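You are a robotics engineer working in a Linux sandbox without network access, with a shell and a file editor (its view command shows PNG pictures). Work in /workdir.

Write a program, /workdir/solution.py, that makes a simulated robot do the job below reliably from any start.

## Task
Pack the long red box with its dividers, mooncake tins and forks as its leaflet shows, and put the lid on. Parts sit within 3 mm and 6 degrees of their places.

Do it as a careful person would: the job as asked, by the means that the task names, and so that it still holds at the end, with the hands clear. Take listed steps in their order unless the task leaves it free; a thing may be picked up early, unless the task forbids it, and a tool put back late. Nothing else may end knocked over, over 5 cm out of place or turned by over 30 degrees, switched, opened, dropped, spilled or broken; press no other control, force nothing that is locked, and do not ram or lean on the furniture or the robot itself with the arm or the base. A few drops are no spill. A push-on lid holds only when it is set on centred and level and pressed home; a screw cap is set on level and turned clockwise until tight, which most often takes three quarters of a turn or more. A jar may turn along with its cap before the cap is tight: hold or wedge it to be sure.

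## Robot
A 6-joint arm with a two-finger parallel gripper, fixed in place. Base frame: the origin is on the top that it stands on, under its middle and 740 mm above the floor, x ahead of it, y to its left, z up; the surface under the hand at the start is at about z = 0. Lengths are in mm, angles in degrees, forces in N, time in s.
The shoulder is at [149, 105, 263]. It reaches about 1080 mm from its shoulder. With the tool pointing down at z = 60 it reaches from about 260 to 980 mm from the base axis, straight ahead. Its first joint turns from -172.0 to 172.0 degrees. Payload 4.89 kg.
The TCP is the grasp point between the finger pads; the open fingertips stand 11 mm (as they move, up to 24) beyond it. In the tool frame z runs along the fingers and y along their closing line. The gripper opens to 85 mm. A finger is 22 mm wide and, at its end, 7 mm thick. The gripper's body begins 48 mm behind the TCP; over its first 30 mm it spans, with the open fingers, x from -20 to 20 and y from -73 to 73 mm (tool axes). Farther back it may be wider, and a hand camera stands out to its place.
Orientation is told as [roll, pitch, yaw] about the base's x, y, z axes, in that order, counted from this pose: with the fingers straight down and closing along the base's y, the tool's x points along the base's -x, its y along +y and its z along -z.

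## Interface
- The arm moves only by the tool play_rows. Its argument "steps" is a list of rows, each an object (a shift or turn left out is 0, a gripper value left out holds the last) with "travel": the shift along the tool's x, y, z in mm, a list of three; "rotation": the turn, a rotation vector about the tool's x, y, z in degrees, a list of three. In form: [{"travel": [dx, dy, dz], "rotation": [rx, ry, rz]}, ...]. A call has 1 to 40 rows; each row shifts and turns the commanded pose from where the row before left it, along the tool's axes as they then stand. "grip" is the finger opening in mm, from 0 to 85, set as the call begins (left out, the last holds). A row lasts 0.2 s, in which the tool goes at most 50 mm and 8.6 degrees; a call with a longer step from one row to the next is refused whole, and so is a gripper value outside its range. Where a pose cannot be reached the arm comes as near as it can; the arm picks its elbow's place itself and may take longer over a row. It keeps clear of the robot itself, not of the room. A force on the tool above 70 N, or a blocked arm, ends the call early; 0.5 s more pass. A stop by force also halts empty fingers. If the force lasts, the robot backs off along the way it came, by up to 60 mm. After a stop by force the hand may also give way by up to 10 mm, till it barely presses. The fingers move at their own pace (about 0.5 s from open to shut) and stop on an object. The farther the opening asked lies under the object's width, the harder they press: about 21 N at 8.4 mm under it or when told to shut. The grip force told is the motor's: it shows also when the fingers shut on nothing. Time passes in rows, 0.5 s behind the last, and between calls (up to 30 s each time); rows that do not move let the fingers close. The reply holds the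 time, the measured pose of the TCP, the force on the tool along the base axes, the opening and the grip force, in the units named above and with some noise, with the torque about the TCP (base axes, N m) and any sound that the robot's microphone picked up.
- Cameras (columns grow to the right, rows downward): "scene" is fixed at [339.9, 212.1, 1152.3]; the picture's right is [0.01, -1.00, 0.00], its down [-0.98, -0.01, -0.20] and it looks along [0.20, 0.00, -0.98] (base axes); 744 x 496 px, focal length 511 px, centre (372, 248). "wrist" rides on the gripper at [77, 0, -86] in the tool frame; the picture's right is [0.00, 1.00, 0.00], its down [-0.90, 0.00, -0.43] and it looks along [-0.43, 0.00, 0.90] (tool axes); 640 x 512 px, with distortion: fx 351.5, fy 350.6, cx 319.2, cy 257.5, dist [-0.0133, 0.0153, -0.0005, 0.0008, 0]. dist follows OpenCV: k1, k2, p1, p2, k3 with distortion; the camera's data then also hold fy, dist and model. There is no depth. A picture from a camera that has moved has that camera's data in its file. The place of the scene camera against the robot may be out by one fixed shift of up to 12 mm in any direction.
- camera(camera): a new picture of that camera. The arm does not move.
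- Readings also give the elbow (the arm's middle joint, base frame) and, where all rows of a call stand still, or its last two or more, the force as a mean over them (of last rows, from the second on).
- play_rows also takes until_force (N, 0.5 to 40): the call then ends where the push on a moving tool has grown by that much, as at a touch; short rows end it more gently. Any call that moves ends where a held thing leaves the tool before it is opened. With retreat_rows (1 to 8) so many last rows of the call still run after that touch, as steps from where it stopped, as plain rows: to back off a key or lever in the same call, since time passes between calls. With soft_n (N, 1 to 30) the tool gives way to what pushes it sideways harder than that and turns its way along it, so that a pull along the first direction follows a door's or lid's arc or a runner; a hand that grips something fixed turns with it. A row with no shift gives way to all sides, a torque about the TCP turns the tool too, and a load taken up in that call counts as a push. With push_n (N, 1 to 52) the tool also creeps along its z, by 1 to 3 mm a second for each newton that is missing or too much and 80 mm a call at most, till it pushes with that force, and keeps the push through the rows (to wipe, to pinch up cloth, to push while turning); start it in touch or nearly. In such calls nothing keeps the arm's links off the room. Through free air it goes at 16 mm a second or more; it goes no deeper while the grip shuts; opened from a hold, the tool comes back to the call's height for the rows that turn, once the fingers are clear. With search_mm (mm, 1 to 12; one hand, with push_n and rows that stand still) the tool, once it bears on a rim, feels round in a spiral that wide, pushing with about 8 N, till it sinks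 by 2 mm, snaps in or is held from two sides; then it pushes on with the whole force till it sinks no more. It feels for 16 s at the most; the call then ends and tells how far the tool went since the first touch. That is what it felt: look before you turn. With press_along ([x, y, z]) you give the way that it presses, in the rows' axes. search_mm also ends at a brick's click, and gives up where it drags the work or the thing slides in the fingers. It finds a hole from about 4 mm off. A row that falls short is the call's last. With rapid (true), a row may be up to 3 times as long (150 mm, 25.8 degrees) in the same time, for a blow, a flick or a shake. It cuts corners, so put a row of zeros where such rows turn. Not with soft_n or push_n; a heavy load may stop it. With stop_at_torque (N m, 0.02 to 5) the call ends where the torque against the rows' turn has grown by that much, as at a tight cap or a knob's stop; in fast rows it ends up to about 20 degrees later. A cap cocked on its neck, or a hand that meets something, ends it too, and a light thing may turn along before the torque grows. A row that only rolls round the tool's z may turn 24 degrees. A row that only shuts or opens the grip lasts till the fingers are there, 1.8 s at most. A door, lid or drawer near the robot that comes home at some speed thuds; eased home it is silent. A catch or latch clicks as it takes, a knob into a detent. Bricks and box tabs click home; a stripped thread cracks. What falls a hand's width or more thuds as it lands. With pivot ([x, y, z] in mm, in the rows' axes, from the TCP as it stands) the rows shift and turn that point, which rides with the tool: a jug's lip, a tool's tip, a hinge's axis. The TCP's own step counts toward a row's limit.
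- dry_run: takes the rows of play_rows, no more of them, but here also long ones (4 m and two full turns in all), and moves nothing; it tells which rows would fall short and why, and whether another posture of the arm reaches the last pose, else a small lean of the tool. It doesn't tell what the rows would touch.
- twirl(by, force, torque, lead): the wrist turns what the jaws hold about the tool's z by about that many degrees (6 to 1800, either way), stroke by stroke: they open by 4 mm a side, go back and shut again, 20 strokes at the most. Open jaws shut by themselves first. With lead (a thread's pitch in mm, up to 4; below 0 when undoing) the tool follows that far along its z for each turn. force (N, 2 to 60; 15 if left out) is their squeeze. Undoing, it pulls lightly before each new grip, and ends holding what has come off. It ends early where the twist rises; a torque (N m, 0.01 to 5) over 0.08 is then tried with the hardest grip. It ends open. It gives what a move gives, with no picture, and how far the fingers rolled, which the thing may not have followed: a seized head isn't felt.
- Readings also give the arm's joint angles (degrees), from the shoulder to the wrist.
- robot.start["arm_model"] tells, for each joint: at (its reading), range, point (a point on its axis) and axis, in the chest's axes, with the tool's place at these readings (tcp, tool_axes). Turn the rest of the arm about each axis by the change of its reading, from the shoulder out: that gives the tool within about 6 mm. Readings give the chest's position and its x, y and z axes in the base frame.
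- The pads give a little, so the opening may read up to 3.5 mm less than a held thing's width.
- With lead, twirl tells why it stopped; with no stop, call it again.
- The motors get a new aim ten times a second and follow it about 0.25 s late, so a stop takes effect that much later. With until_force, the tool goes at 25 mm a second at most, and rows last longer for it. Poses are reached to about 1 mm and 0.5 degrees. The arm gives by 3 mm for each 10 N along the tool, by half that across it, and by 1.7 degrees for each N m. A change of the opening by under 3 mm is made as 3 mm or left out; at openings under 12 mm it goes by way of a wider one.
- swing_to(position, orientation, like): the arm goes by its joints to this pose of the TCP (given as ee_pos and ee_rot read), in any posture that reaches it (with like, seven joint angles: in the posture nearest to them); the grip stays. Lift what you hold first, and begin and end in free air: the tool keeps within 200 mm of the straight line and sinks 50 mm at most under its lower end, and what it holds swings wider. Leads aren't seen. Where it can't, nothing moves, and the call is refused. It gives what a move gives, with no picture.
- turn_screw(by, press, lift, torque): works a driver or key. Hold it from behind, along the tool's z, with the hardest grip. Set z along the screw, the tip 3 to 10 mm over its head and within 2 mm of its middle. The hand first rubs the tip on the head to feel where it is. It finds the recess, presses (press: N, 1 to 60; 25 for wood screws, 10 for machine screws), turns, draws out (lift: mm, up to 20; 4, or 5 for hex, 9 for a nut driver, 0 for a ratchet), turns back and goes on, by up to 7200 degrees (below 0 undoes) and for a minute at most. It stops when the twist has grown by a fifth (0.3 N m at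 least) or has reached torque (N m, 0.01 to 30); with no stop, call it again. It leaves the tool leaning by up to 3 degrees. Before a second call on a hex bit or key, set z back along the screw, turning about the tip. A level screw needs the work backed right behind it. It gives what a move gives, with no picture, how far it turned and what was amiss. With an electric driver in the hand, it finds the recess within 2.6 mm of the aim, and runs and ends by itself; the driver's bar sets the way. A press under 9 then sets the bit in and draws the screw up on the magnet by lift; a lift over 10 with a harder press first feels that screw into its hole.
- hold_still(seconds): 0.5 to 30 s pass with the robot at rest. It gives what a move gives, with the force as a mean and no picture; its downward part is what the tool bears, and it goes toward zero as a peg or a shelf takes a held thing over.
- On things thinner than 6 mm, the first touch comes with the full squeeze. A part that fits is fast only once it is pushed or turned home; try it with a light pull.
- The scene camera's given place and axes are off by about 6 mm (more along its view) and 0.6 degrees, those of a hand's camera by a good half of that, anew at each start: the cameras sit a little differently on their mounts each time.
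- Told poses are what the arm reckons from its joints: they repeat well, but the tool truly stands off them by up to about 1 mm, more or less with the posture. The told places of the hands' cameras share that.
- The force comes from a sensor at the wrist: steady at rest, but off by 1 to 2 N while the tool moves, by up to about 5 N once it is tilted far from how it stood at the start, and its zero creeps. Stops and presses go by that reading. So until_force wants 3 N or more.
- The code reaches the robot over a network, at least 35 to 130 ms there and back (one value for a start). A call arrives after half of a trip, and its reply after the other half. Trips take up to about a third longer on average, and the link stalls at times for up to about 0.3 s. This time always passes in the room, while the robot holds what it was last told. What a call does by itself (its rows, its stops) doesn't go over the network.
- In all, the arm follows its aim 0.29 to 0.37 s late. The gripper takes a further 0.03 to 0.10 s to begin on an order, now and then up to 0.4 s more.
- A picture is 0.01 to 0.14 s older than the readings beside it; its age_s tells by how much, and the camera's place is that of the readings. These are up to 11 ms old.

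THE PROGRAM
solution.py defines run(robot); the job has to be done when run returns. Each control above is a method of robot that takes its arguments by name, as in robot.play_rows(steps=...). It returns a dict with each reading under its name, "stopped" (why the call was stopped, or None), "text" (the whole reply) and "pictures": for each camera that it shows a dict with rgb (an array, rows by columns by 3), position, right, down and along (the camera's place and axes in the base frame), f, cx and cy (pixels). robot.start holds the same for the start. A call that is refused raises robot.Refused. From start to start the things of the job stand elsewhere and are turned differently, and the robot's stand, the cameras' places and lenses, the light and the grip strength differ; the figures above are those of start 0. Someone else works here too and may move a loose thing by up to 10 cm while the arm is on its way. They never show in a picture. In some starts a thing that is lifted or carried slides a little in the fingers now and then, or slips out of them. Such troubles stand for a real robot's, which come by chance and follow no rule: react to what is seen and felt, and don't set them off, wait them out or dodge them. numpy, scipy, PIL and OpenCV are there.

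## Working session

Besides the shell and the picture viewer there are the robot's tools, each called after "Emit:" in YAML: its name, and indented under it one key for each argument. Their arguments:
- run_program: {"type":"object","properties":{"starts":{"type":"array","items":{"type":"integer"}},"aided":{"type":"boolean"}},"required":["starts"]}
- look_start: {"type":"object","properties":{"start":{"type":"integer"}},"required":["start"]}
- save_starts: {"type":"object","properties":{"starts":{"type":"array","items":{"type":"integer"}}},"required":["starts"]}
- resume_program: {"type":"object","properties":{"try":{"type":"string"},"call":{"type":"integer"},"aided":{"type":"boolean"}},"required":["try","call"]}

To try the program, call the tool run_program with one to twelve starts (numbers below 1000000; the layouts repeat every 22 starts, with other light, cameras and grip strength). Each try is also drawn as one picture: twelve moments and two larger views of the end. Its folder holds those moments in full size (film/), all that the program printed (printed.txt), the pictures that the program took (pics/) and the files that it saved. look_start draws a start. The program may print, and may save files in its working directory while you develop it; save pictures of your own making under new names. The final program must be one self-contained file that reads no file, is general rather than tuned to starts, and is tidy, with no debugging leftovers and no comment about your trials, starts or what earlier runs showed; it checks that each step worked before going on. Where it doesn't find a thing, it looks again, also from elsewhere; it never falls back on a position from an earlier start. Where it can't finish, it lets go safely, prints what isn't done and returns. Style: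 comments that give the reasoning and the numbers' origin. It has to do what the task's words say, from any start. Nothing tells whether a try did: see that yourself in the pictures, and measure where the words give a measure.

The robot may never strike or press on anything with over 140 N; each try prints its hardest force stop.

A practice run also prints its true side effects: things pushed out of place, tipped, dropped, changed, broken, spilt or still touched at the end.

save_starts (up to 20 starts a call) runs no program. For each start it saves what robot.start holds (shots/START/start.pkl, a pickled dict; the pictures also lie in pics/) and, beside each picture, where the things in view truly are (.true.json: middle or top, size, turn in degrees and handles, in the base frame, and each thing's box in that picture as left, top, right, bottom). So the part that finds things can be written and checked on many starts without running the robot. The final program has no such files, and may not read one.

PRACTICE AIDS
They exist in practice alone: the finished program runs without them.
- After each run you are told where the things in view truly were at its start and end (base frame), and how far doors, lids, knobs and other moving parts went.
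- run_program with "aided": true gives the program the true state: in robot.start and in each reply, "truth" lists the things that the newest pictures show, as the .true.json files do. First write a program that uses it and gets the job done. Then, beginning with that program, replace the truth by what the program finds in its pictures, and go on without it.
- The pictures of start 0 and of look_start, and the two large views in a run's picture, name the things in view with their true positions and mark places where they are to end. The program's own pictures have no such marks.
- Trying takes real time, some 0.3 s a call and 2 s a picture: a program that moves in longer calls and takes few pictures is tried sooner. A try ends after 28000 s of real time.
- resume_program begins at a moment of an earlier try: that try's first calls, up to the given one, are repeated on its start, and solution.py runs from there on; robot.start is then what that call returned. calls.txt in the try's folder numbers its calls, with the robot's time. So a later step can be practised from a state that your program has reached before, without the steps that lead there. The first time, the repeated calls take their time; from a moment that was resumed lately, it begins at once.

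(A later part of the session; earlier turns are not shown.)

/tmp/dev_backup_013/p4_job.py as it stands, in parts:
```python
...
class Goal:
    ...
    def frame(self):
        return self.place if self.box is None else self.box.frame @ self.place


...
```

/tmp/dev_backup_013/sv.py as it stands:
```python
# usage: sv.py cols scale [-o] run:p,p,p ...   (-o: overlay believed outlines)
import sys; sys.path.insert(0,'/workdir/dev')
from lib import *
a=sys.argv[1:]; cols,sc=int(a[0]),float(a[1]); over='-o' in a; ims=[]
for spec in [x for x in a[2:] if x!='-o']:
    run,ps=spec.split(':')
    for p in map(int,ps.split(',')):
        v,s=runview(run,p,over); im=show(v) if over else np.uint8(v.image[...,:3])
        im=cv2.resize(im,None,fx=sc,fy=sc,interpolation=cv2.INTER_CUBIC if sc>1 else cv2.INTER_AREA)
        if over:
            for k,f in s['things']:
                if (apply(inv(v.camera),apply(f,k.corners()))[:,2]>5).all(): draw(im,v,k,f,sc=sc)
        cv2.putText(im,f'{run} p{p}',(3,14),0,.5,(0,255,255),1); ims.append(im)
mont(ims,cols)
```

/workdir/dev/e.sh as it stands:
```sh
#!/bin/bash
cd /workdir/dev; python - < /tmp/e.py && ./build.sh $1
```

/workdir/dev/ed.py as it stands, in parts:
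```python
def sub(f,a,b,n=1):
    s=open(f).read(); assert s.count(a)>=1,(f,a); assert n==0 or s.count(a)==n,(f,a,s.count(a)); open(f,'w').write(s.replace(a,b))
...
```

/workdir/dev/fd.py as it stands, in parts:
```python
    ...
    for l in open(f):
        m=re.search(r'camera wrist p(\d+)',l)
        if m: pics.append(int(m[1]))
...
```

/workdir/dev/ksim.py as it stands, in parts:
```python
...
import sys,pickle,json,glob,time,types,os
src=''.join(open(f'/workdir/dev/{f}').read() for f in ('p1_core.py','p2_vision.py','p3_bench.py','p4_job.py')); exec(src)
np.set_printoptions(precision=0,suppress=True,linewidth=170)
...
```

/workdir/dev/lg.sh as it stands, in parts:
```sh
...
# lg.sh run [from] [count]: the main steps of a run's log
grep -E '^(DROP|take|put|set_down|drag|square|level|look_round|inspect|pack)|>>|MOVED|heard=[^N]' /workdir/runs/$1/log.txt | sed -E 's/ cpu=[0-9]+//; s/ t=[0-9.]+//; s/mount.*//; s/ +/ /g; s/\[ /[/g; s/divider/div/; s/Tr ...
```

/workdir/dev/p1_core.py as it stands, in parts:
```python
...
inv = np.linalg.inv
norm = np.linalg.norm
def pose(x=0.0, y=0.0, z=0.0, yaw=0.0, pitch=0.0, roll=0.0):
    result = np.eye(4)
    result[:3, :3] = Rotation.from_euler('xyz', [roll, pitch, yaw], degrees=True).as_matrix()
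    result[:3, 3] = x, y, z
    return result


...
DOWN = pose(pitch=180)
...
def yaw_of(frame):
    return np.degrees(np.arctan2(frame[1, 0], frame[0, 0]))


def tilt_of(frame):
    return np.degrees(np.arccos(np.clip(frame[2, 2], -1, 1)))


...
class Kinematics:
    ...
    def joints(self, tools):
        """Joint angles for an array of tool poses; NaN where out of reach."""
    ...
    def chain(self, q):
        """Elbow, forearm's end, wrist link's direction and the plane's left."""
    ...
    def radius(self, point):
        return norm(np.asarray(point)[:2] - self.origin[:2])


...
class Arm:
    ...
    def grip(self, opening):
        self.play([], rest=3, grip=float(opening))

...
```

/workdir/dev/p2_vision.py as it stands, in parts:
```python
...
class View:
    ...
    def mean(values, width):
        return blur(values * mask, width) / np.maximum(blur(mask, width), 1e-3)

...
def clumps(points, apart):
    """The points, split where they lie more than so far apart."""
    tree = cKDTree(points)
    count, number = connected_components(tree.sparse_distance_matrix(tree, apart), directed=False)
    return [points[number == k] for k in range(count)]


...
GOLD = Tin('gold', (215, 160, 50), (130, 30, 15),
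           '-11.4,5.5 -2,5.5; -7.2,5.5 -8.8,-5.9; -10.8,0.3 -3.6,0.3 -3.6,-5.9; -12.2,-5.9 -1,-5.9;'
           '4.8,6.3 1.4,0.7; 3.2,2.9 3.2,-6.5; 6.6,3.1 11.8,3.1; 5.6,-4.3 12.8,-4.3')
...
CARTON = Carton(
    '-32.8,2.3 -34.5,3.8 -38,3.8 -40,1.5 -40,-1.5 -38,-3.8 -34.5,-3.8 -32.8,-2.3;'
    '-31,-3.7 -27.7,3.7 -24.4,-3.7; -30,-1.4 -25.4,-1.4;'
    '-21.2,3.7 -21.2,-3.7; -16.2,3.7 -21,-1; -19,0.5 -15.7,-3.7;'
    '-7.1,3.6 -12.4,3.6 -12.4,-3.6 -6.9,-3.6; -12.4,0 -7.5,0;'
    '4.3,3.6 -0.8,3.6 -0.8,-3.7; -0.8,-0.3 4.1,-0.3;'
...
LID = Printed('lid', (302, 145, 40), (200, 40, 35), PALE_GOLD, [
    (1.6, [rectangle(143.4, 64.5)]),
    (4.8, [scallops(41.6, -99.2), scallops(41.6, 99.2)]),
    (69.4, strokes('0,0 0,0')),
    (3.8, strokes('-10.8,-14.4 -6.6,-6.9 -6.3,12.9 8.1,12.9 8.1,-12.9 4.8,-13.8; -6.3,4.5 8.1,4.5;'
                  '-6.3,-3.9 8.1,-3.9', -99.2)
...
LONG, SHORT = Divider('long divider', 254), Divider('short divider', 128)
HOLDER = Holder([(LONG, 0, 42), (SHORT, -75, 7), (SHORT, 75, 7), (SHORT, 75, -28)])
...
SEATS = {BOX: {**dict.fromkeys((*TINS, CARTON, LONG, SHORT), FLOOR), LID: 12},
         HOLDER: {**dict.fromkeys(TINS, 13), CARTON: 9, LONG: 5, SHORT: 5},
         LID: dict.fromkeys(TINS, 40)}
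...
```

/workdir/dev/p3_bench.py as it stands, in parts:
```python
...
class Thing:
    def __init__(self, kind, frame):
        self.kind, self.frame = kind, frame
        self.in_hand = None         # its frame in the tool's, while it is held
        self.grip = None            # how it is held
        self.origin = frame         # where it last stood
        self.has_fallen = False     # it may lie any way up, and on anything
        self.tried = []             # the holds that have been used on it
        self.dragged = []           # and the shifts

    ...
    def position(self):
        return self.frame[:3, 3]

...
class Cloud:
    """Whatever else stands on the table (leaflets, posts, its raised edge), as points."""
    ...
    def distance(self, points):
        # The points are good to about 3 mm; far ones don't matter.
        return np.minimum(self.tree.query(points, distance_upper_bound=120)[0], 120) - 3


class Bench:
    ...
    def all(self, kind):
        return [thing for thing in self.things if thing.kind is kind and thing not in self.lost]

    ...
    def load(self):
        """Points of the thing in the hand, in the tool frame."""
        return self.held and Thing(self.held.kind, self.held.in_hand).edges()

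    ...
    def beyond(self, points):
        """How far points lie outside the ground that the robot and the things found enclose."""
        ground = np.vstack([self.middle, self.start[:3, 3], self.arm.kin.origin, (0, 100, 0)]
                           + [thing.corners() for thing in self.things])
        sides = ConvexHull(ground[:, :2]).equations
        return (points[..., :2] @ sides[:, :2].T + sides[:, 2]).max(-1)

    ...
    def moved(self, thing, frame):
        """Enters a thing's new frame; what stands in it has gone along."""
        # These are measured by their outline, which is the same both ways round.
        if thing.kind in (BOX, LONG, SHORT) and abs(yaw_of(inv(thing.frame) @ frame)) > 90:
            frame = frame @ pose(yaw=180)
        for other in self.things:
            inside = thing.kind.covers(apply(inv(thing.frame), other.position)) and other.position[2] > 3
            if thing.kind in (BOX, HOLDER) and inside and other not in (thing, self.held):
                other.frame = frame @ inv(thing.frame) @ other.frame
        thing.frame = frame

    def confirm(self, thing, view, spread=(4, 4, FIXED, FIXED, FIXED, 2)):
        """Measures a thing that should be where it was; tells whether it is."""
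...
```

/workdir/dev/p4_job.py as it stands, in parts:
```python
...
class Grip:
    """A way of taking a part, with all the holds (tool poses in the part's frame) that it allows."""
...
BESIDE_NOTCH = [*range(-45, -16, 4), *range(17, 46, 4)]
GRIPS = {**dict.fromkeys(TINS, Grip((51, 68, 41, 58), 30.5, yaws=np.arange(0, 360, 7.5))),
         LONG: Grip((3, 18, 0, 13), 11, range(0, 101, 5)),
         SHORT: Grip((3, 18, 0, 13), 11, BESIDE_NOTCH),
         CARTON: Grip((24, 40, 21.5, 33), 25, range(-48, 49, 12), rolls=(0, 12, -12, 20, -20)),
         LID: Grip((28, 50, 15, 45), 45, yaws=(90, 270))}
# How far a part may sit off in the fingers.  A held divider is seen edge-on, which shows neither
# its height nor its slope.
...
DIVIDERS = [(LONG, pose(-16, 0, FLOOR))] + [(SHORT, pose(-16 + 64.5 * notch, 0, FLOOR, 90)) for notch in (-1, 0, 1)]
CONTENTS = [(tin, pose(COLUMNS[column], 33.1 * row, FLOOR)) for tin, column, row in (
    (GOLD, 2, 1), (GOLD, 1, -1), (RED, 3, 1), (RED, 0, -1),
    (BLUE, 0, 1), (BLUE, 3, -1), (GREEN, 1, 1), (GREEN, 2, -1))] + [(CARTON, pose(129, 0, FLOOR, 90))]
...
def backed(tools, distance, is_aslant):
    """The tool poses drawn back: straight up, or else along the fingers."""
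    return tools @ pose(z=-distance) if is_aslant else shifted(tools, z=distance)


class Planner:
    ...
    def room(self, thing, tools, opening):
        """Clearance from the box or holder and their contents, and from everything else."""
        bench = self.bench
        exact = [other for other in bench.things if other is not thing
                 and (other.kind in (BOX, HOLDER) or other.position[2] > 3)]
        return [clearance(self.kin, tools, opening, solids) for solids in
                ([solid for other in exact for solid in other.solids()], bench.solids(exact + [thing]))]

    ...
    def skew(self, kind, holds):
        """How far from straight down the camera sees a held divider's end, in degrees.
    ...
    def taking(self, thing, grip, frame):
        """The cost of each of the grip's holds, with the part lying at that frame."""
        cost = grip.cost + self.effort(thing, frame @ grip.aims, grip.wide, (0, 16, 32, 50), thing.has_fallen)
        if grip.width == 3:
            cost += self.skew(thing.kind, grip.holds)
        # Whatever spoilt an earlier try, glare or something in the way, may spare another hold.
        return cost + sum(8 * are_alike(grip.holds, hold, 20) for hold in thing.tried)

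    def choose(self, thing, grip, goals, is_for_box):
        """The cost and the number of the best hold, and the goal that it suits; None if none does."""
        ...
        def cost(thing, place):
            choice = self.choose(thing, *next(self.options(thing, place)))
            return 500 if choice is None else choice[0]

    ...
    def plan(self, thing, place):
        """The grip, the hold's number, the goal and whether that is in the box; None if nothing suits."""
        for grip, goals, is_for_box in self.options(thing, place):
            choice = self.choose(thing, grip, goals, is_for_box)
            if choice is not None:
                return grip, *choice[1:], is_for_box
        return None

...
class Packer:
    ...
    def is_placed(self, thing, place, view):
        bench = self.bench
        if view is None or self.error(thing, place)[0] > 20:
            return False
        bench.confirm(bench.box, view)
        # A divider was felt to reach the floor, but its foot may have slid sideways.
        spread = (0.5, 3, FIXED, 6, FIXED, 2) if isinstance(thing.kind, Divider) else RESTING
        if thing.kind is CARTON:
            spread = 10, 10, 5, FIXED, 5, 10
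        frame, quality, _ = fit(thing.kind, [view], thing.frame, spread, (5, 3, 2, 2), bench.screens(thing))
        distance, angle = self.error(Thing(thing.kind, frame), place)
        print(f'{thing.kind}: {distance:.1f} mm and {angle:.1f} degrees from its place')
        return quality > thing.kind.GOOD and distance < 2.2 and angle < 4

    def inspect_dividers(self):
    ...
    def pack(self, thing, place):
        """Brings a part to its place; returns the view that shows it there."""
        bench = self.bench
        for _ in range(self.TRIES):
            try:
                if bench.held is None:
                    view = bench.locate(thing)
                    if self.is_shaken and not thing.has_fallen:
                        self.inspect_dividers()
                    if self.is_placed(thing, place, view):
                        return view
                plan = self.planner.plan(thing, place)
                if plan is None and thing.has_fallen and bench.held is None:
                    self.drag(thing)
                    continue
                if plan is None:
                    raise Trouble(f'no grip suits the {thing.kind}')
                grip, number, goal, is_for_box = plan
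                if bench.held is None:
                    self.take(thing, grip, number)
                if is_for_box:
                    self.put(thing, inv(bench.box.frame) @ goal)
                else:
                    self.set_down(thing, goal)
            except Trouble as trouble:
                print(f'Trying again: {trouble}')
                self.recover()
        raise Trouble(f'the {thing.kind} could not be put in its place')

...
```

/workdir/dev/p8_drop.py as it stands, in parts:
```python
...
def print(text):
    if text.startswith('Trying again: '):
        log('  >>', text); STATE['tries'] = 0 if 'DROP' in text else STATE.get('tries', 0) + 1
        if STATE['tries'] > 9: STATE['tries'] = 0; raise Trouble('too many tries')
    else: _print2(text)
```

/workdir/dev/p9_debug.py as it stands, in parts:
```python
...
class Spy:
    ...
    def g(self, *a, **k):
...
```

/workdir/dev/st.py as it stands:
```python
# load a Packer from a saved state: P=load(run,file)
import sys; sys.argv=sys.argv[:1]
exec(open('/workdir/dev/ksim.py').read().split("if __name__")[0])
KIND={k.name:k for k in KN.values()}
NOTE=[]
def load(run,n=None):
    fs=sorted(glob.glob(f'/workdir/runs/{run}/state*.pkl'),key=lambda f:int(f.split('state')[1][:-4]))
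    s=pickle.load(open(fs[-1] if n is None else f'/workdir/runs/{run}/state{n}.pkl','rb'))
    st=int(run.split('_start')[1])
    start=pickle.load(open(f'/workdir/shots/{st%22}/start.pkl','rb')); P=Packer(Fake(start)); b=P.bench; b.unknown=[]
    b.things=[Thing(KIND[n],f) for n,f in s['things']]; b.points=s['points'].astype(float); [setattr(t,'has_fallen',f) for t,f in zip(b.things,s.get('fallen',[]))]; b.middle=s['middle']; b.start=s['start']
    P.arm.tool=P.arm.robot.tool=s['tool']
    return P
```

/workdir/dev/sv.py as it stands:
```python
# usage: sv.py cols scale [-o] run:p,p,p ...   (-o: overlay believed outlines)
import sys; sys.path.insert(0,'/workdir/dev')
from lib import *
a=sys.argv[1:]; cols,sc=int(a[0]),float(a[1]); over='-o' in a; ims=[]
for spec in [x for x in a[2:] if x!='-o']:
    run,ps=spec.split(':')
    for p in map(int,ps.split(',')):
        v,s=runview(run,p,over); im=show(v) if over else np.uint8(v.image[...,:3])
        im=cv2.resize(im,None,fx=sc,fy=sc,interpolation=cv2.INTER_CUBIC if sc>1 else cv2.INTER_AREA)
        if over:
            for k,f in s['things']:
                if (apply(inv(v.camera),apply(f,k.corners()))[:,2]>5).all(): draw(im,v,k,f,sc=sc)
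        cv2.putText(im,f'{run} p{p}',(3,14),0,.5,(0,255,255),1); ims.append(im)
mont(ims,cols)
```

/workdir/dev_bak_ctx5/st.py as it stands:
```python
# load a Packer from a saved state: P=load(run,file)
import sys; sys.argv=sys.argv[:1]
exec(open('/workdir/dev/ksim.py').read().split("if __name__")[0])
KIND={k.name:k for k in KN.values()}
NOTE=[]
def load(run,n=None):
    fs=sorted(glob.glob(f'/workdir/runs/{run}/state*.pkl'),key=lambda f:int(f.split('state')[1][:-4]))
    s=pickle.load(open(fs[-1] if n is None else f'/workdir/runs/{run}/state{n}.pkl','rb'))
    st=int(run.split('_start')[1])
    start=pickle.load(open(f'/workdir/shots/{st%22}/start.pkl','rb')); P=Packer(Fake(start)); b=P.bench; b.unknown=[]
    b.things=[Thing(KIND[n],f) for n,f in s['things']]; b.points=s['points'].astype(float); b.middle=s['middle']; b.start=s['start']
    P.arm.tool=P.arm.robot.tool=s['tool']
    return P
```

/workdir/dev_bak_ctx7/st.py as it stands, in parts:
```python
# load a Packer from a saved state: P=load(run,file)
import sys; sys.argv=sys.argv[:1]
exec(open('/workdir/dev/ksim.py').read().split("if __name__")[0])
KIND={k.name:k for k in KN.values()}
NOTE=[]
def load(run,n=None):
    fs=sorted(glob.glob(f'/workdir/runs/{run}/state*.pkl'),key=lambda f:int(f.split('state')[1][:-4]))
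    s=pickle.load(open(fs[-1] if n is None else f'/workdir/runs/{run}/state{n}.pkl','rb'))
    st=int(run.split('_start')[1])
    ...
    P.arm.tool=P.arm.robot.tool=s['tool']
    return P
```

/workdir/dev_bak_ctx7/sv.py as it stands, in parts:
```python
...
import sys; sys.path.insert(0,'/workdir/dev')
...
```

```bash
cd /workdir/dev; sed -n 645,654p p2_vision.py; cat > /tmp/e.py <<'E'
from ed import *
sub('p3_bench.py',"""            frame = frame @ pose(yaw=180)
        for other in self.things:
""","""            frame = frame @ pose(yaw=180)
        # A divider in its slot shows where the holder is, which is never seen from as close.
        slot = SEATS[HOLDER][LONG]
        if isinstance(thing.kind, Divider) and max(abs(thing.position[2] - slot), abs(frame[2, 3] - slot)) < 0.1:
            holder = self.all(HOLDER)[0]
            thing.frame, thing, frame = frame, holder, frame @ inv(thing.frame) @ holder.frame
        for other in self.things:
""".replace("thing.frame, thing, frame = frame, holder,","thing, frame = holder,"))
sub('p3_bench.py',"""        self.tried = []             # the holds that have been used on it
""","""        self.attempts = 0           # how often its cycle has been begun
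        self.tried = []             # the holds that have been used on it
""")
sub('p4_job.py',"""         LONG: Grip((3, 18, 0, 13), 11, range(0, 101, 5)),
         SHORT: Grip((3, 18, 0, 13), 11, BESIDE_NOTCH),
         CARTON: Grip((24, 40, 21.5, 33), 25, range(-48, 49, 12), rolls=(0, 12, -12, 20, -20)),
         LID: Grip((28, 50, 15, 45), 45, yaws=(90, 270))}
""","""         LONG: Grip((3, 15, 0, 13), 11, range(0, 101, 5)),
         SHORT: Grip((3, 15, 0, 13), 11, BESIDE_NOTCH),
         CARTON: Grip((24, 40, 21.5, 33), 25, range(-48, 49, 12), rolls=(0, 12, -12, 20, -20),
                      bases=(pose(), pose(z=4.5))),
         LID: Grip((28, 50, 15, 45), 45, yaws=(90, 270))}
# The carton's shallow holds are only for taking it out of its bay again.
GRIPS[CARTON].cost += np.repeat((0, 100), len(GRIPS[CARTON].cost) // 2)
""")
sub('p4_job.py',"""            cost += self.skew(thing.kind, grip.holds)
""","""            cost += self.skew(thing.kind, grip.holds)
        if grip is GRIPS[CARTON]:
            # The open fingers have room on both sides of its bay, but would shut on the walls.
            cost[self.room(thing, frame @ grip.holds, grip.width)[0] < 0.8] = np.inf
""")
sub('p4_job.py',"""        return quality > thing.kind.GOOD and distance < 2.2 and angle < 4
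""","""        # 3 mm and 6 degrees are allowed.  Room is left for the measurement's error, less of it once
        # two more goes haven't helped.
        share = 0.73 if thing.attempts < 4 else 0.93
        return quality > thing.kind.GOOD and distance < 3 * share and angle < 6 * share
""")
sub('p4_job.py',"""        for _ in range(self.TRIES):
            try:
""","""        for _ in range(self.TRIES):
            thing.attempts += 1
            try:
""")
E
./e.sh; cat > /tmp/a.py <<'E'
from st import *
np.set_printoptions(precision=1)
P=load('035_start75',468); b=P.bench; pl=P.planner
t=b.all(CARTON)[0]; g,n,goal,ib=pl.plan(t,CONTENTS[-1][1]); print(g.holds[n][:3,3],tilt_of(g.holds[n]@DOWN),ib)
for n_ in (528,556):
    P=load('035_start75',n_); b=P.bench; pl=P.planner
    t=b.all(CARTON)[0]; g,n,goal,ib=pl.plan(t,CONTENTS[-1][1]); print(g.holds[n][:3,3],tilt_of(g.holds[n]@DOWN),ib)
P=load('035_start86',114); b=P.bench; pl=P.planner
t=[t for t in b.all(SHORT) if abs(t.position[1]+287)<5][0]
b.moved(t,pose(97.4,-288.4,5,-91.0)); print(t.position,b.all(HOLDER)[0].position,b.all(CARTON)[0].position)
print((pl.taking(t,GRIPS[SHORT],t.frame)<np.inf).sum(), pl.plan(t,DIVIDERS[2][1])[1])
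E
python - < /tmp/a.py; (python ksim.py 0 0 1 2 3 4 5 6 7 8 9 10 > /tmp/k0 & python ksim.py 0 11 12 13 14 15 16 17 18 19 20 21 > /tmp/k1; wait); cut -c1-190 /tmp/k0 /tmp/k1
```

```text
          # Only the side that a fallen carton turns to the light stands out from the wood.
          CARTON: Fallen(CARTON, LIGHTNESS, LETTERS, [[(-61, 11, 0), (61, 12, 38)]]),
          LID: Fallen(LID, REDNESS, [[(x, 0, 40), (25, 0, 0), (0, 0, 1)] for x in (-99, 99)])}
# The levels at which things stand in the box and in the holder.
SEATS = {BOX: {**dict.fromkeys((*TINS, CARTON, LONG, SHORT), FLOOR), LID: 12},
         HOLDER: {**dict.fromkeys(TINS, 13), CARTON: 9, LONG: 5, SHORT: 5},
         LID: dict.fromkeys(TINS, 40)}


# --------------------------------------------------------------------------
2447 ../solution.py
[ 0.  -0.  53.6] 0.0 True
[ 0.  -0.  53.6] 0.0 True
[-0.   0.  53.6] 0.0 True
[  97.4 -288.4    5. ] [  89.1 -363.3    0. ] [  58.3 -282.1    9. ]
22 113
Still running in the background as job /tmp/bash_jobs.1000/d87120630063 (pid 12970).
```

```bash
cut -c1-170 /tmp/k0 /tmp/k1
```

```text
0 ok 48s pts 22307 rows 1560 ['short divider plain lean 20 off 17', 'blue tin plain lean 20 off 0']
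1 ok 43s pts 17426 rows 1511 ['gold tin plain lean 20 off 0', 'green tin plain lean 30 off 0']
2 ok 50s pts 17117 rows 1468 ['green tin plain lean 20 off 0']
3 ok 42s pts 20901 rows 1421 ['blue tin plain lean 20 off 0', 'green tin plain lean 30 off 0']
4 ok 149s pts 17758 rows 1473 ['fork carton plain lean 41 off 12']
5 ok 132s pts 22634 rows 1557 ['gold tin plain lean 30 off 0', 'green tin plain lean 40 off 0', 'regrip green tin z0 tilt 0']
6 ok 52s pts 19217 rows 1424 ['red tin plain lean 20 off 0', 'blue tin plain lean 20 off 0']
7 ok 82s pts 17764 rows 1517 ['red tin plain lean 20 off 0', 'green tin plain lean 20 off 0']
8 ok 99s pts 14815 rows 1530 ['blue tin plain lean 30 off 0', 'green tin plain lean 20 off 0', 'fork carton plain lean 30 off 48']
9 ok 43s pts 18883 rows 1493 ['red tin plain lean 20 off 0']
10 ok 134s pts 19710 rows 1494 ['gold tin plain lean 40 off 0', 'fork carton plain lean 20 off 0']
11 ok 111s pts 16044 rows 1445 ['gold tin plain lean 30 off 0']
12 ok 38s pts 18035 rows 1519 ['long divider plain lean 20 off 70', 'short divider plain lean 20 off 25', 'fork carton plain lean 30 off 0']
13 ok 134s pts 17714 rows 1517 ['gold tin plain lean 30 off 0', 'blue tin plain lean 30 off 0']
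14 ok 35s pts 17227 rows 1487 ['short divider plain lean 20 off 17', 'red tin plain lean 20 off 0', 'fork carton plain lean 30 off 12']
15 ok 115s pts 16602 rows 1532 ['gold tin plain lean 20 off 0', 'red tin plain lean 20 off 0']
16 ok 90s pts 21177 rows 1541 ['gold tin plain lean 40 off 0']
17 ok 37s pts 16407 rows 1421 ['fork carton plain lean 20 off 0']
18 ok 102s pts 16922 rows 1431 []
19 ok 102s pts 15807 rows 1564 ['short divider plain lean 20 off 17', 'gold tin plain lean 20 off 0', 'fork carton plain lean 23 off 36', 'regrip fork carton z0 tilt 0']
20 ok 84s pts 14067 rows 1519 ['short divider plain lean 40 off 17', 'red tin plain lean 30 off 0', 'blue tin plain lean 20 off 0', 'fork carton plain lean 30 off 12']
21 ok 39s pts 19942 rows 1523 []
```

Emit:
run_program:
  starts: [82,86,75]
  aided: true

```text
start 82: the program ran to its end; ended at 494 s after 263 calls; force stops 0; side effects: none; picture: runs/040_start82/film.png
truly, at the start (base frame, mm): long red box middle [179.0, 498.0, 17.0], turned 68.0 degrees; long gold divider middle [329.0, 181.0, 18.0], turned -1.0 degrees; short gold divider middle [253.0, 147.0, 18.0], turned -1.0 degrees; short gold divider middle [403.0, 144.0, 18.0], turned -1.0 degrees; short gold divider middle [403.0, 109.0, 18.0], turned -1.0 degrees; fork carton middle [322.0, 48.0, 19.0], turned 95.0 degrees; red mooncake tin middle [364.0, 753.0, 21.0], turned -120.0 degrees; red mooncake tin middle [109.0, 726.0, 21.0], turned -178.0 degrees; gold mooncake tin middle [255.0, 843.0, 21.0], turned -31.0 degrees; gold mooncake tin middle [702.0, 804.0, 21.0], turned -114.0 degrees; green mooncake tin middle [451.0, 774.0, 21.0], turned 69.0 degrees; green mooncake tin middle [624.0, 779.0, 21.0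], turned -84.0 degrees; blue mooncake tin middle [433.0, 623.0, 21.0], turned 130.0 degrees; blue mooncake tin middle [602.0, 631.0, 21.0], turned 154.0 degrees; long red lid middle [418.0, 401.0, 32.0], turned -92.0 degrees
truly, at the end (base frame, mm): long red box middle [177.0, 500.0, 17.0], turned 68.0 degrees; long gold divider middle [171.0, 486.0, 19.0], turned -112.0 degrees; short gold divider middle [195.0, 546.0, 19.0], turned -23.0 degrees; short gold divider middle [147.0, 427.0, 19.0], turned -22.0 degrees; short gold divider middle [171.0, 487.0, 19.0], turned -22.0 degrees; fork carton middle [322.0, 48.0, 19.0], turned 95.0 degrees; red mooncake tin middle [364.0, 753.0, 21.0], turned -120.0 degrees; red mooncake tin middle [109.0, 726.0, 21.0], turned -178.0 degrees; gold mooncake tin middle [151.0, 528.0, 27.0], turned 68.0 degrees; gold mooncake tin middle [702.0, 804.0, 21.0], turned -114.0 degrees; green mooncake tin middle [451.0, 774.0, 21.0], turned 69.0 degrees; green mooncake tin middle [624.0, 779.0, 21.0], turned -84.0 degrees; blue mooncake tin middle [433.0, 623.0, 21.0], turned 130.0 degrees; blue mooncake tin middle [602.0, 631.0, 21.0], turned 154.0 degrees; long red lid middle [418.0, 401.0, 32.0], turned -92.0 degrees
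Trying again: no grip suits the gold tin
Trying again: no grip suits the gold tin
Trying again: no grip suits the gold tin
Trying again: no grip suits the gold tin
Trying again: no grip suits the gold tin
Trying again: no grip suits the gold tin
Trying again: no grip suits the gold tin
Trying again: no grip suits the gold tin
Trying again: no grip suits the gold tin
Trying again: no grip suits the gold tin
Trying again: no grip suits the gold tin
Trying again: no grip suits the gold tin
Not done: the gold tin could not be put in its place. Still to pack: gold tin, red tin, red tin, blue tin, blu

start 86: the program ran to its end; ended at 1090 s after 552 calls; force stops 0; side effects: none; picture: runs/040_start86/film.png
truly, at the start (base frame, mm): long red box middle [333.0, -168.0, 17.0], turned -42.0 degrees; long gold divider middle [132.0, -363.0, 18.0], turned -91.0 degrees; short gold divider middle [99.0, -288.0, 18.0], turned -91.0 degrees; short gold divider middle [96.0, -438.0, 18.0], turned -91.0 degrees; short gold divider middle [61.0, -437.0, 18.0], turned -91.0 degrees; fork carton middle [59.0, -287.0, 28.0], turned 179.0 degrees; red mooncake tin middle [872.0, -598.0, 21.0], turned 66.0 degrees; red mooncake tin middle [616.0, -498.0, 21.0], turned -26.0 degrees; gold mooncake tin middle [754.0, -109.0, 21.0], turned -6.0 degrees; gold mooncake tin middle [770.0, -511.0, 21.0], turned -173.0 degrees; green mooncake tin middle [701.0, -428.0, 21.0], turned 27.0 degrees; green mooncake tin middle [848.0, -390.0, 21.0], turned 55.0 degrees; blue mooncake tin middle [602.0, -202.0, 21.0], turned -80.0 degrees; blue mooncake tin middle [900.0, -174.0, 21.0], turned -60.0 degrees; long red lid middle [332.0, -444.0, 32.0], turned -179.0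 degrees
truly, at the end (base frame, mm): long red box middle [333.0, -168.0, 17.0], turned -42.0 degrees; long red lid middle [333.0, -170.0, 44.0], turned -42.0 degrees; divider holder middle [90.0, -362.0, 7.0], turned 179.0 degrees; lantern post middle [-20.0, -270.0, 53.0], turned 180.0 degrees; lantern post middle [-20.0, -340.0, 53.0], turned -180.0 degrees
Trying again: the fork carton caught on something
Trying again: the fork carton caught on something
Trying again: the fork carton caught on something
Trying again: the fork carton caught on something
Trying again: the fork carton caught on something
Trying again: the fork carton caught on something
The box is packed and its lid is on.

start 75: the program ran to its end; ended at 895 s after 465 calls; force stops 0; side effects: none; picture: runs/040_start75/film.png
truly, at the start (base frame, mm): long red box middle [458.0, 226.0, 17.0], turned 142.0 degrees; long gold divider middle [434.0, -52.0, 18.0], turned -55.0 degrees; short gold divider middle [362.0, -11.0, 18.0], turned -55.0 degrees; short gold divider middle [448.0, -134.0, 18.0], turned -55.0 degrees; short gold divider middle [420.0, -154.0, 18.0], turned -55.0 degrees; fork carton middle [329.0, -34.0, 28.0], turned -145.0 degrees; red mooncake tin middle [985.0, 331.0, 21.0], turned -148.0 degrees; red mooncake tin middle [925.0, 424.0, 21.0], turned -133.0 degrees; gold mooncake tin middle [1002.0, 225.0, 21.0], turned -24.0 degrees; gold mooncake tin middle [822.0, 331.0, 21.0], turned 66.0 degrees; green mooncake tin middle [868.0, 248.0, 21.0], turned 12.0 degrees; green mooncake tin middle [758.0, 537.0, 21.0], turned 24.0 degrees; blue mooncake tin middle [556.0, 372.0, 21.0], turned -139.0 degrees; blue mooncake tin middle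 [939.0, 137.0, 21.0], turned -12.0 degrees; long red lid middle [695.0, 49.0, 32.0], turned -140.0 degrees; lantern post middle [347.0, -233.0, 53.0], turned -135.0 degrees
truly, at the end (base frame, mm): long red lid middle [455.0, 224.0, 44.0], turned 142.0 degrees; divider holder middle [399.0, -76.0, 7.0], turned -145.0 degrees
Trying again: a move ended early: stopped in row 6: the held thing left the tool; the commanded pose is now th
The box is packed and its lid is on.
```

```bash
cd /workdir/dev; grep -v 'fit\[\|camera' ../runs/040_start82/log.txt | sed -E 's/ cpu=[0-9]+//; s/mount.*//; s/ +/ /g' | cut -c1-150 | sed -n '1,12p;38,52p'; echo; awk '/^pack.*carton/{f=1} f' ../runs/040_start86/log.txt | sed -E 's/ cpu=[0-9]+//; s/mount.*//; s/ +/ /g; s/sd=.*//' | grep -v camera | cut -c1-150 | head -50
```

```text
overview #0 t=0.0 [427.7 476.1 0. ] missing ['lid', 'box', 'divider holder', 'fork carton', 'red tin', 'gold tin', 'green tin', 'blue tin']
overview #7 t=5.2 [105.2 758.6 0. ] missing ['fork carton', 'red tin', 'gold tin']
overview #14 t=25.3 [325.4 140.8 0. ] missing ['fork carton', 'gold tin']
overview #21 t=44.9 [757.7 476.1 0. ] missing ['gold tin']
overview #27 t=55.3 [359.4 756.4 0. ] missing []
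overview #33 t=63.2 [618.7 782.8 0. ] missing []
overview #39 t=69.7 [176. 500.6 0. ] missing []
overview #45 t=77.4 [650.7 374.8 150. ] missing []
calibrate #51 t=85.3 23409 points
locate #51 t=85.3 box at [176. 500.6 0. ] yaw 68.1
pack #65 t=118.5 long divider 
locate #65 t=118.5 long divider at [328.1 180. 5. ] yaw -1.1
put #167 t=327.6 open 2.8 grip 37.0
 #180 play_rows t=352.6 pos=[215.0, 537.5, 43.3] open=2.8 F=[0.1, 1.8, 1.0] stopped=stopped in row 14: FORCE heard=None []
 #181 play_rows t=353.8 pos=[215.1, 537.4, 43.1] open=2.8 F=[-0.1, 1.6, 1.2] stopped=stopped in row 3: FORCE heard=None []
locate #183 t=357.4 short divider at [196.3 544.6 6. ] yaw -22.5
 >> short divider: 0.7 mm and 0.7 degrees from its place
 >> long divider: 0.3 mm and 1.0 degrees from its place
 >> short divider: 0.6 mm and 0.2 degrees from its place
pack #186 t=363.1 short divider 
locate #186 t=363.1 short divider at [146.5 426.6 6. ] yaw -22.4
 >> short divider: 1.3 mm and 0.2 degrees from its place
 >> short divider: 1.4 mm and 0.5 degrees from its place
pack #188 t=365.3 gold tin 
locate #188 t=365.3 gold tin at [254.5 843.2 0. ] yaw -30.8
take #190 t=373.3 gold tin at [255.1 843.1 0. ] yaw -30.7 plain hold [-0. -0. 51.4] yaw 38 lean 0 tool lean 0
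put #200 t=391.0 open 51.2 grip 38.8

pack #383 t=781.9 fork carton 
locate #383 t=781.9 fork carton at [ 56.8 -287.5 9. ] yaw -91.2
take #385 t=785.9 fork carton at [ 58.6 -286.7 9. ] yaw -91.3 plain hold [ 3.2 5. 51.7] yaw 0 lean 41 tool lean 41
 fit[confirm] fork carton q=0.94 d=[-0.3 0.2 -0. -0. -0. 0. ] 
put #395 t=804.6 open 23.7 grip 6.9
 fit[<genexpr>] fork carton q=0.92 d=[-1.9 2.4 -0.7 0. 2.6 6. ] 
 fit[<genexpr>] fork carton q=0.92 d=[-1.9 2.4 4.3 0. 2.6 6. ] 
 fit[<genexpr>] fork carton q=0.92 d=[-1.9 2.3 9.2 -0.1 2.6 6. ] 
 fit[confirm] box q=1.00 d=[-0. -0.4 0. -0. 0. 0. ] 
locate #397 t=813.8 box at [ 332.4 -168.5 -0. ] yaw -41.9
 fit[confirm] box q=1.00 d=[ 0.1 -0.1 0. 0. -0. 0.1] 
 #406 play_rows t=829.5 pos=[428.9, -250.6, 85.6] open=23.7 F=[2.6, 0.5, -0.4] stopped=stopped in row 6: FORCE heard=None []
 #407 play_rows t=830.7 pos=[428.9, -250.7, 85.1] open=23.7 F=[2.9, 0.4, -0.8] stopped=stopped in row 3: FORCE heard=None []
 TROUBLE in put: the fork carton caught on something
 >> Trying again: the fork carton caught on something
recover #408 t=832.9 open 23.7 at [ 429. -251. 121.5]
put #409 t=834.4 open 23.7 grip 6.7
 fit[<genexpr>] fork carton q=0.92 d=[ 0.7 0.5 1. -0. -1.3 1.1] 
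 fit[<genexpr>] fork carton q=0.92 d=[ 0.7 0.5 6. -0. -1.3 1.1] 
 fit[<genexpr>] fork carton q=0.92 d=[ 0.7 0.5 11. -0. -1.3 1.1] 
 fit[confirm] box q=1.00 d=[ 0. -0.4 0. -0. -0. -0.1] 
locate #411 t=835.9 box at [ 332.4 -168.6 -0. ] yaw -41.9
 fit[confirm] box q=1.00 d=[0. 0.2 0. 0. 0. 0. ] 
 #420 play_rows t=851.2 pos=[429.4, -250.9, 84.4] open=23.7 F=[2.1, 0.6, -0.5] stopped=stopped in row 6: FORCE heard=None []
 #421 play_rows t=852.5 pos=[429.3, -251.1, 84.0] open=23.7 F=[2.8, 0.2, -0.9] stopped=stopped in row 3: FORCE heard=None []
 TROUBLE in put: the fork carton caught on something
 >> Trying again: the fork carton caught on something
recover #422 t=854.6 open 23.7 at [ 429.8 -250.8 119.6]
put #423 t=856.1 open 23.7 grip 6.4
 fit[<genexpr>] fork carton q=0.91 d=[ 0.7 0.3 0.7 -0. -1.5 0.8] 
 fit[<genexpr>] fork carton q=0.91 d=[ 0.7 0.3 5.7 -0. -1.5 0.8] 
 fit[<genexpr>] fork carton q=0.91 d=[ 0.7 0.3 10.7 -0. -1.5 0.8] 
 fit[confirm] box q=1.00 d=[ 0. -0.5 0. -0. -0. -0. ] 
locate #425 t=857.6 box at [ 332.5 -168.4 -0. ] yaw -41.9
 fit[confirm] box q=1.00 d=[ 0.2 0.1 0. 0. -0. -0. ] 
 #434 play_rows t=873.5 pos=[431.2, -250.6, 83.8] open=23.7 F=[2.6, 0.5, -0.7] stopped=stopped in row 6: FORCE heard=None []
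 #435 play_rows t=874.7 pos=[431.1, -250.6, 83.5] open=23.7 F=[2.7, -0.1, -0.9] stopped=stopped in row 3: FORCE heard=None []
 TROUBLE in put: the fork carton caught on something
 >> Trying again: the fork carton caught on something
recover #436 t=876.8 open 23.7 at [ 430.8 -250.7 118.9]
put #437 t=878.4 open 23.7 grip 6.5
 fit[<genexpr>] fork carton q=0.91 d=[ 1.1 0.1 1.1 -0. -1.5 0.2] 
 fit[<genexpr>] fork carton q=0.91 d=[ 1.1 0.1 6.1 -0. -1.5 0.2] 
 fit[<genexpr>] fork carton q=0.91 d=[ 1.1 0. 11.1 -0. -1.5 0.2] 
 fit[confirm] box q=1.00 d=[-0. -0.4 0. -0. -0. -0.1] 
locate #439 t=879.8 box at [ 332.7 -168.5 -0. ] yaw -41.9
 fit[confirm] box q=1.00 d=[ 0. -0.1 0. 0. -0. 0. ] 
 #448 play_rows t=895.3 pos=[431.2, -249.8, 82.5] open=23.7 F=[2.7, 0.2, -0.2] stopped=stopped in row 6: FORCE heard=None []
 #449 play_rows t=896.5 pos=[431.3, -249.9, 82.1] open=23.7 F=[3.0, 0.5, -1.1] stopped=stopped in row 3: FORCE heard=None []
 TROUBLE in put: the fork carton caught on something
```

```bash
cd /workdir/dev; grep -n 'gold tin' ../runs/040_start82/log.txt | grep -v 'fit\[' | sed -E 's/ cpu=[0-9]+//; s/mount.*//; s/ +/ /g' | cut -c1-130 | sed -n '9,16p'; for r in ../runs/*_start{16,38,60}; do echo $r $(grep -E '^take.*gold tin at \[ ?70' $r/log.txt 2>/dev/null| sed -E 's/.*gold tin at//' | head -2); done; cat > /tmp/a.py <<'E'
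from st import *
np.set_printoptions(precision=1)
P=load('040_start82'); b=P.bench; pl=P.planner
t=[t for t in b.all(GOLD) if t.position[2]<1][0]; print(t.position,yaw_of(t.frame),P.arm.kin.radius(t.position))
g=GRIPS[GOLD]
for f in (t.frame,pose(702,804,0,-114),pose(703,805,0,-114),pose(704,806,0,-114)):
    tools=f@g.aims
    reach=np.all([~np.isnan(P.arm.kin.joints(backed(tools,h,False))[:,0]) for h in (0,16,32,50)],0)
    c=pl.taking(t,g,f); print(f[:2,3],reach.sum(),(c<np.inf).sum())
    for n in np.flatnonzero(reach)[:40:4]: print('  ',n,round(yaw_of(tools[n]@DOWN)),round(tilt_of(tools[n]@DOWN)),np.ravel(pl.room(t,tools[n][None],g.wide)),P.arm.kin.joints(backed(tools[n],50,False)[None])[0,2].round(),c[n].round())
    if f is not t.frame: break
near=b.points[norm(b.points[:,:2]-t.position[:2],axis=1)<150]; print(len(near),[ (len(c),c.mean(0)) for c in clumps(near,9)])
E
python - < /tmp/a.py
```

```text
158: >> gold tin: 1.1 mm and 0.6 degrees from its place
159:pack #213 t=413.9 gold tin 
160:locate #213 t=413.9 gold tin at [701.4 805. 0. ] yaw -114.2
162: >> Trying again: no grip suits the gold tin
164:locate #217 t=423.0 gold tin at [701.5 804.3 0. ] yaw -114.1
166: >> Trying again: no grip suits the gold tin
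168:locate #221 t=429.1 gold tin at [701.2 804.4 0. ] yaw -114.1
170: >> Trying again: no grip suits the gold tin
../runs/007_start16
../runs/020_start16 [702.3 804. -0. ] yaw -114.2 hold [ 9.5 -9.5 53.6] yaw -45 lean 40
../runs/022_start38 [701.8 804.1 0. ] yaw -114.2 hold [ 9.5 -9.5 53.6] yaw -45 lean 40
../runs/033_start38 [702. 804.1 0. ] yaw -114.1 plain hold [ 9.5 -9.5 53.6] yaw -45 lean 40 tool lean 40
../runs/032_start60
[701.4 805.    0. ] -114.21983744142341 1029.3307896995348
[701.4 805. ] 27 0
   7 -114 30 [ 34.3 -58.8] 20.0 inf
   31 -99 40 [ 31.9 -53.2] 29.0 inf
   228 36 30 [ 34.3 -25.2] 18.0 inf
   250 51 30 [ 34.3 -48.5] 23.0 inf
   272 66 30 [ 34.3 -58.8] 20.0 inf
   296 81 40 [ 31.9 -53.2] 29.0 inf
   491 -144 30 [ 34.3 -25.2] 18.0 inf
[702. 804.] 26 0
   7 -114 30 [ 34.3 -58.2] 21.0 inf
   31 -99 40 [ 32.1 -53.2] 29.0 inf
   228 36 30 [ 34.3 -26.4] 19.0 inf
   250 51 30 [ 34.3 -49. ] 23.0 inf
   272 66 30 [ 34.3 -58.2] 21.0 inf
   296 81 40 [ 32.1 -53.2] 29.0 inf
   524 -122 30 [ 34.3 -54.9] 23.0 inf
2275 [(2275, array([784.7, 796.6,  54.8]))]
```

```bash
cd /workdir/dev; cat > /tmp/a.py <<'E'
from st import *
np.set_printoptions(precision=0)
P=load('040_start82'); b=P.bench; pl=P.planner
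for c in clumps(b.points,9): print(len(c),c.mean(0),c.min(0),c.max(0),b.beyond(c.mean(0)).round())
t=[t for t in b.all(GOLD) if t.position[2]<1][0]; g=GRIPS[GOLD]
tool=t.frame@g.aims[31]; q=P.arm.kin.joints(tool[None]); print(P.arm.kin.chain(q)[:2])
E
python - < /tmp/a.py; grep -n "def stereo" -A62 p2_vision.py; grep -c camera ../runs/040_start82/log.txt; sed -n 1,48p ../runs/040_start82/log.txt | grep -v 'fit\[' | cut -c1-60 | tr '\n' ';' | sed -E 's/ +/ /g; s/camera wrist//g'
```

```text
6788 [649. 835.  54.] [168. 484.  32.] [ 828. 1000.   88.] 10.0
29 [266. -90.  50.] [256. -96.  40.] [280. -84.  64.] 115.0
46 [266. -22.  94.] [256. -32.  84.] [276. -12. 100.] 48.0
26 [269. -88.  93.] [264. -96.  84.] [276. -84. 100.] 114.0
43 [332. -23.  47.] [324. -32.  32.] [340. -12.  64.] 57.0
106 [338. -89.  65.] [ 328. -100.   32.] [348. -84. 100.] 123.0
57 [337. -22.  92.] [328. -32.  80.] [348.  -8. 100.] 56.0
115 [407. -89.  65.] [ 396. -100.   32.] [420. -80.  96.] 132.0
116 [406. -21.  63.] [400. -36.  32.] [416.  -8. 104.] 65.0
201 [ 483. -210.   41.] [ 460. -232.   32.] [ 512. -184.   48.] 270.0
14637 [624. 355. 140.] [532. 108.  32.] [720. 552. 272.] 49.0
245 [ 617. -154.   70.] [ 584. -180.   32.] [ 640. -140.  116.] 270.0
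86 [ 740. -232.   57.] [ 728. -244.   32.] [ 756. -228.   84.] 389.0
897 [ 787. -180.   53.] [ 764. -316.   32.] [820. -92.  76.] 377.0
17 [ 823. -206.   86.] [ 816. -212.   84.] [ 832. -196.   88.] 420.0
(array([[395., 256., 319.]]), array([[688., 480., 187.]]))
728:def stereo(views):
729-    """Points of the room that neighbouring views agree on, found by sweeping through depth."""
730-    def grain(view):
731-        light = np.log(view.image[..., :3].sum(2) + 40)
732-        # A hidden pixel gets a value that matches nothing.
733-        return np.where(cv2.erode(view.image[..., 3], np.ones((7, 7))) > 0.95,
734-                        blur(light, 0.8) - blur(light, 3), 9).astype(np.float32)
735-
736-    first, own = views[0], grain(views[0])
737-    others = [(inv(view.camera) @ first.camera, grain(view)) for view in views[1:]]
738-    # Inverse depths from 1100 mm to 170 mm, one pixel of shift apart.
739-    step = 1 / (first.focal * max(norm(seen[:3, 3]) for seen, _ in others))
740-    nearness = np.arange(1 / 1100, 1 / 170, step)
741-    costs = np.zeros((len(nearness), *own.shape), np.float32)
742-    for cost, near in zip(costs, nearness):
743-        for seen, other in others:
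744-            warp = first.lens @ (seen[:3, :3] + np.outer(seen[:3, 3], [0, 0, near])) @ inv(first.lens)
745-            moved = cv2.warpPerspective(other, warp, own.shape[::-1], borderValue=9,
746-                                        flags=cv2.INTER_LINEAR | cv2.WARP_INVERSE_MAP)
747-            cost += cv2.blur(np.abs(moved - own), (7, 7)) / len(others)
748-    texture = cv2.blur(np.abs(own), (7, 7))
749-    row, column = np.nonzero((texture > 0.012) & (texture < 0.4) & (np.abs(own) > 0.7 * texture))
750-    costs, index = costs[:, row, column], np.arange(len(row))
751-    best = np.clip(costs.argmin(0), 1, len(nearness) - 2)
752-    a, b, c = (costs[best + k, index] for k in (-1, 0, 1))
753-    costs[np.abs(np.arange(len(nearness))[:, None] - best) < 3] = 9
754-    # A match counts if it is close, and far better than at any other depth.
755-    sure = (b < 0.5 * texture[row, column]) & (b < 0.55 * costs.min(0)) & (np.maximum(a, c) < 0.5)
756-    near = nearness[best] + step * np.clip((a - c) / (2 * (np.maximum(a, c) - b) + 1e-9), -1, 1)
757-    rays = np.column_stack([column, row, np.ones(len(row))]) @ inv(first.lens).T
758-    return apply(first.camera, (rays / near[:, None])[sure])
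71
overview #0 t=0.0 cpu=1 [427.7 476.1 0. ] missing ['lid', ; #2  p1; #4  p2; #6  p3; #7 camera scene p4;overview #7 t=5.2 cpu=14 [105.2 758.6 0. ] missing ['fork ; #9  p5; #11  p6; #13  p7; #14 camera scene p8;overview #14 t=25.3 cpu=22 [325.4 140.8 0. ] missing ['for; #16  p9; #18  p10; #20  p11; #21 camera scene p12;overview #21 t=44.9 cpu=27 [757.7 476.1 0. ] missing ['gol; #23  p13; #25  p14; #27  p15;overview #27 t=55.3 cpu=29 [359.4 756.4 0. ] missing []; #29  p16; #31  p17; #33  p18;overview #33 t=63.2 cpu=31 [618.7 782.8 0. ] missing []; #35  p19; #37  p20; #39  p21;overview #39 t=69.7 cpu=32 [176. 500.6 0. ] missing []; #41  p22; #43  p23; #45  p24;overview #45 t=77.4 cpu=34 [650.7 374.8 150. ] missing []; #47  p25; #49  p26; #51  p27;calibrate #51 t=85.3 cpu=37 23409 points;locate #51 t=85.3 cpu=37 box at [176. 500.6 0. ] yaw 68.1; #53  p28; #55  p29; #57  p30; #59  p31; #61  p32; #63  p33; #65  p34;pack #65 t=118.5 cpu=42 long divider mount [-2. 2.1 1.6 -;locate #65 t=118.5 cpu=42 long divider at [328.1 180. 5. ;
```

```bash
cd /workdir/dev; cat > /tmp/a.py <<'E'
from st import *
np.set_printoptions(precision=0)
for run in ('040_start82','033_start38'):
  P=load(run, None if run[-2:]=='82' else sorted(int(f.split('state')[1][:-4]) for f in glob.glob(f'/workdir/runs/{run}/state*.pkl'))[0]); b=P.bench; pl=P.planner
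  t=[t for t in b.all(GOLD) if t.position[0]>650][0]; g=GRIPS[GOLD]; t.frame=pose(702,804,0,-114)
  tools=t.frame@g.aims
  reach=np.all([~np.isnan(P.arm.kin.joints(backed(tools,h,False))[:,0]) for h in (0,16,32,50)],0)
  R=[]
  for n in np.flatnonzero(reach):
    r=np.min([np.ravel(pl.room(t,backed(tools[n],h,False)[None],g.wide)) for h in (0,16,32,50)],0); q=P.arm.kin.joints(backed(tools[n],50,False)[None])
    R.append((r[1],f'{n} yaw {yaw_of(tools[n]@DOWN):.0f} lean {tilt_of(tools[n]@DOWN):.0f} room {r} elbow {q[0,2]:.0f} end {P.arm.kin.chain(P.arm.kin.joints(tools[n][None]))[1][0]}'))
  print(run,*[x[1] for x in sorted(R)[::-1][:6]],sep='\n')
  c=max(clumps(b.points,9),key=lambda c:c[:,2].max()); top=c[c[:,1]>c[:,1].max()-25]; print(len(c),c.max(0),top[np.argsort(-top[:,2])[:3]])
E
python - < /tmp/a.py; python sv.py 3 0.66 040_start82:13,19,25
```

```text
040_start82
471 yaw -159 lean 40 room [24. -5.] elbow 25 end [591. 594. 179.]
208 yaw 21 lean 40 room [24. -5.] elbow 25 end [591. 594. 179.]
482 yaw -152 lean 40 room [ 22. -23.] elbow 31 end [598. 575. 177.]
219 yaw 28 lean 40 room [ 22. -23.] elbow 31 end [598. 575. 177.]
228 yaw 36 lean 30 room [ 34. -26.] elbow 19 end [629. 571. 214.]
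230 yaw 36 lean 40 room [ 20. -34.] elbow 34 end [607. 556. 175.]
14637 [720. 552. 272.] [[704. 528. 268.]
 [700. 528. 264.]
 [712. 536. 264.]]
033_start38
471 yaw -159 lean 40 room [24.  3.] elbow 25 end [591. 594. 179.]
208 yaw 21 lean 40 room [24.  3.] elbow 25 end [591. 594. 179.]
482 yaw -152 lean 40 room [ 22. -13.] elbow 31 end [598. 575. 177.]
219 yaw 28 lean 40 room [ 22. -13.] elbow 31 end [598. 575. 177.]
228 yaw 36 lean 30 room [ 34. -25.] elbow 19 end [629. 571. 214.]
230 yaw 36 lean 40 room [ 20. -27.] elbow 34 end [607. 556. 175.]
10444 [728. 552. 272.] [[724. 528. 268.]
 [724. 528. 264.]
 [720. 532. 264.]]
```

View /tmp/m.png

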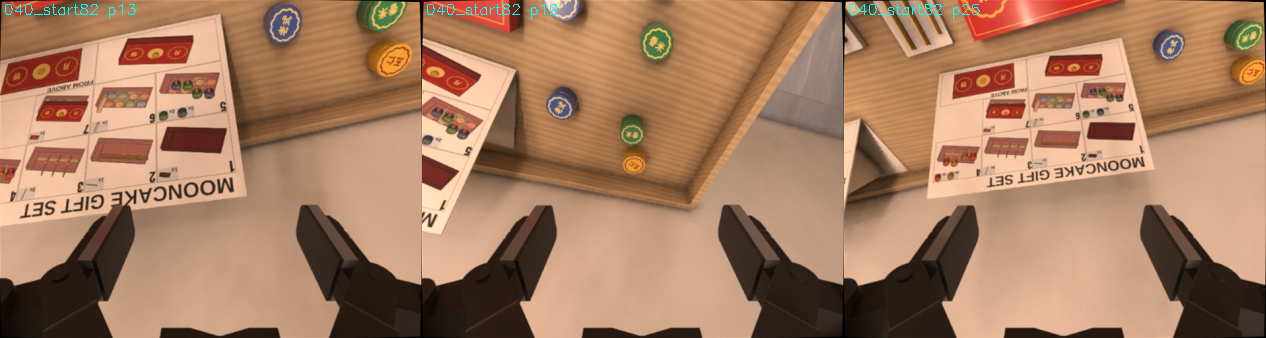

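```bash
cd /workdir/dev; cat > /tmp/a.py <<'E'
from st import *
np.set_printoptions(precision=0)
P=load('040_start82'); b=P.bench; pl=P.planner; kin=P.arm.kin
t=[t for t in b.all(GOLD) if t.position[0]>650][0]; t.frame=pose(702,804,0,-114); cl=Cloud(b.points)
for lean in (30,35,40,45,50):
  for yaw in range(-185,-150,5):
    g=Grip((51,68,41,58),30.5,yaws=(yaw+114,),leans=(lean,)); tool=t.frame@g.aims[0]
    T=np.array([backed(tool,h,False) for h in (0,16,32,50)]); q=kin.joints(T)
    if np.isnan(q).any(): continue
    elbow,end,_,left=kin.chain(q)
    links=np.stack([end+(elbow-end)*s for s in np.arange(0,.9,.1)]+[end+left*s for s in (-20,65,kin.offset)],1)
    d=cl.distance(links).min(0)
    print(lean,yaw,'elbow',q[:,2].min().round(),'endz',end[0,2].round(),'d',d.min().round(),'at',d.argmin(),'room',np.ravel(pl.room(t,T[:1],68)))
E
python - < /tmp/a.py
```

```text
35 -160 elbow 14.0 endz 200.0 d 58.0 at 9 room [34.  0.]
35 -155 elbow 20.0 endz 198.0 d 47.0 at 9 room [ 34. -11.]
40 -165 elbow 15.0 endz 182.0 d 68.0 at 9 room [27. 10.]
40 -160 elbow 21.0 endz 180.0 d 55.0 at 9 room [25. -3.]
40 -155 elbow 26.0 endz 178.0 d 43.0 at 9 room [ 23. -15.]
45 -165 elbow 19.0 endz 161.0 d 69.0 at 9 room [6. 6.]
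45 -160 elbow 25.0 endz 158.0 d 55.0 at 9 room [ 3. -3.]
45 -155 elbow 30.0 endz 156.0 d 42.0 at 9 room [  1. -16.]
50 -170 elbow 12.0 endz 141.0 d 83.0 at 9 room [-14. -14.]
50 -165 elbow 21.0 endz 138.0 d 68.0 at 9 room [-17. -17.]
50 -160 elbow 27.0 endz 136.0 d 53.0 at 9 room [-19. -19.]
50 -155 elbow 32.0 endz 134.0 d 39.0 at 9 room [-21. -21.]
```

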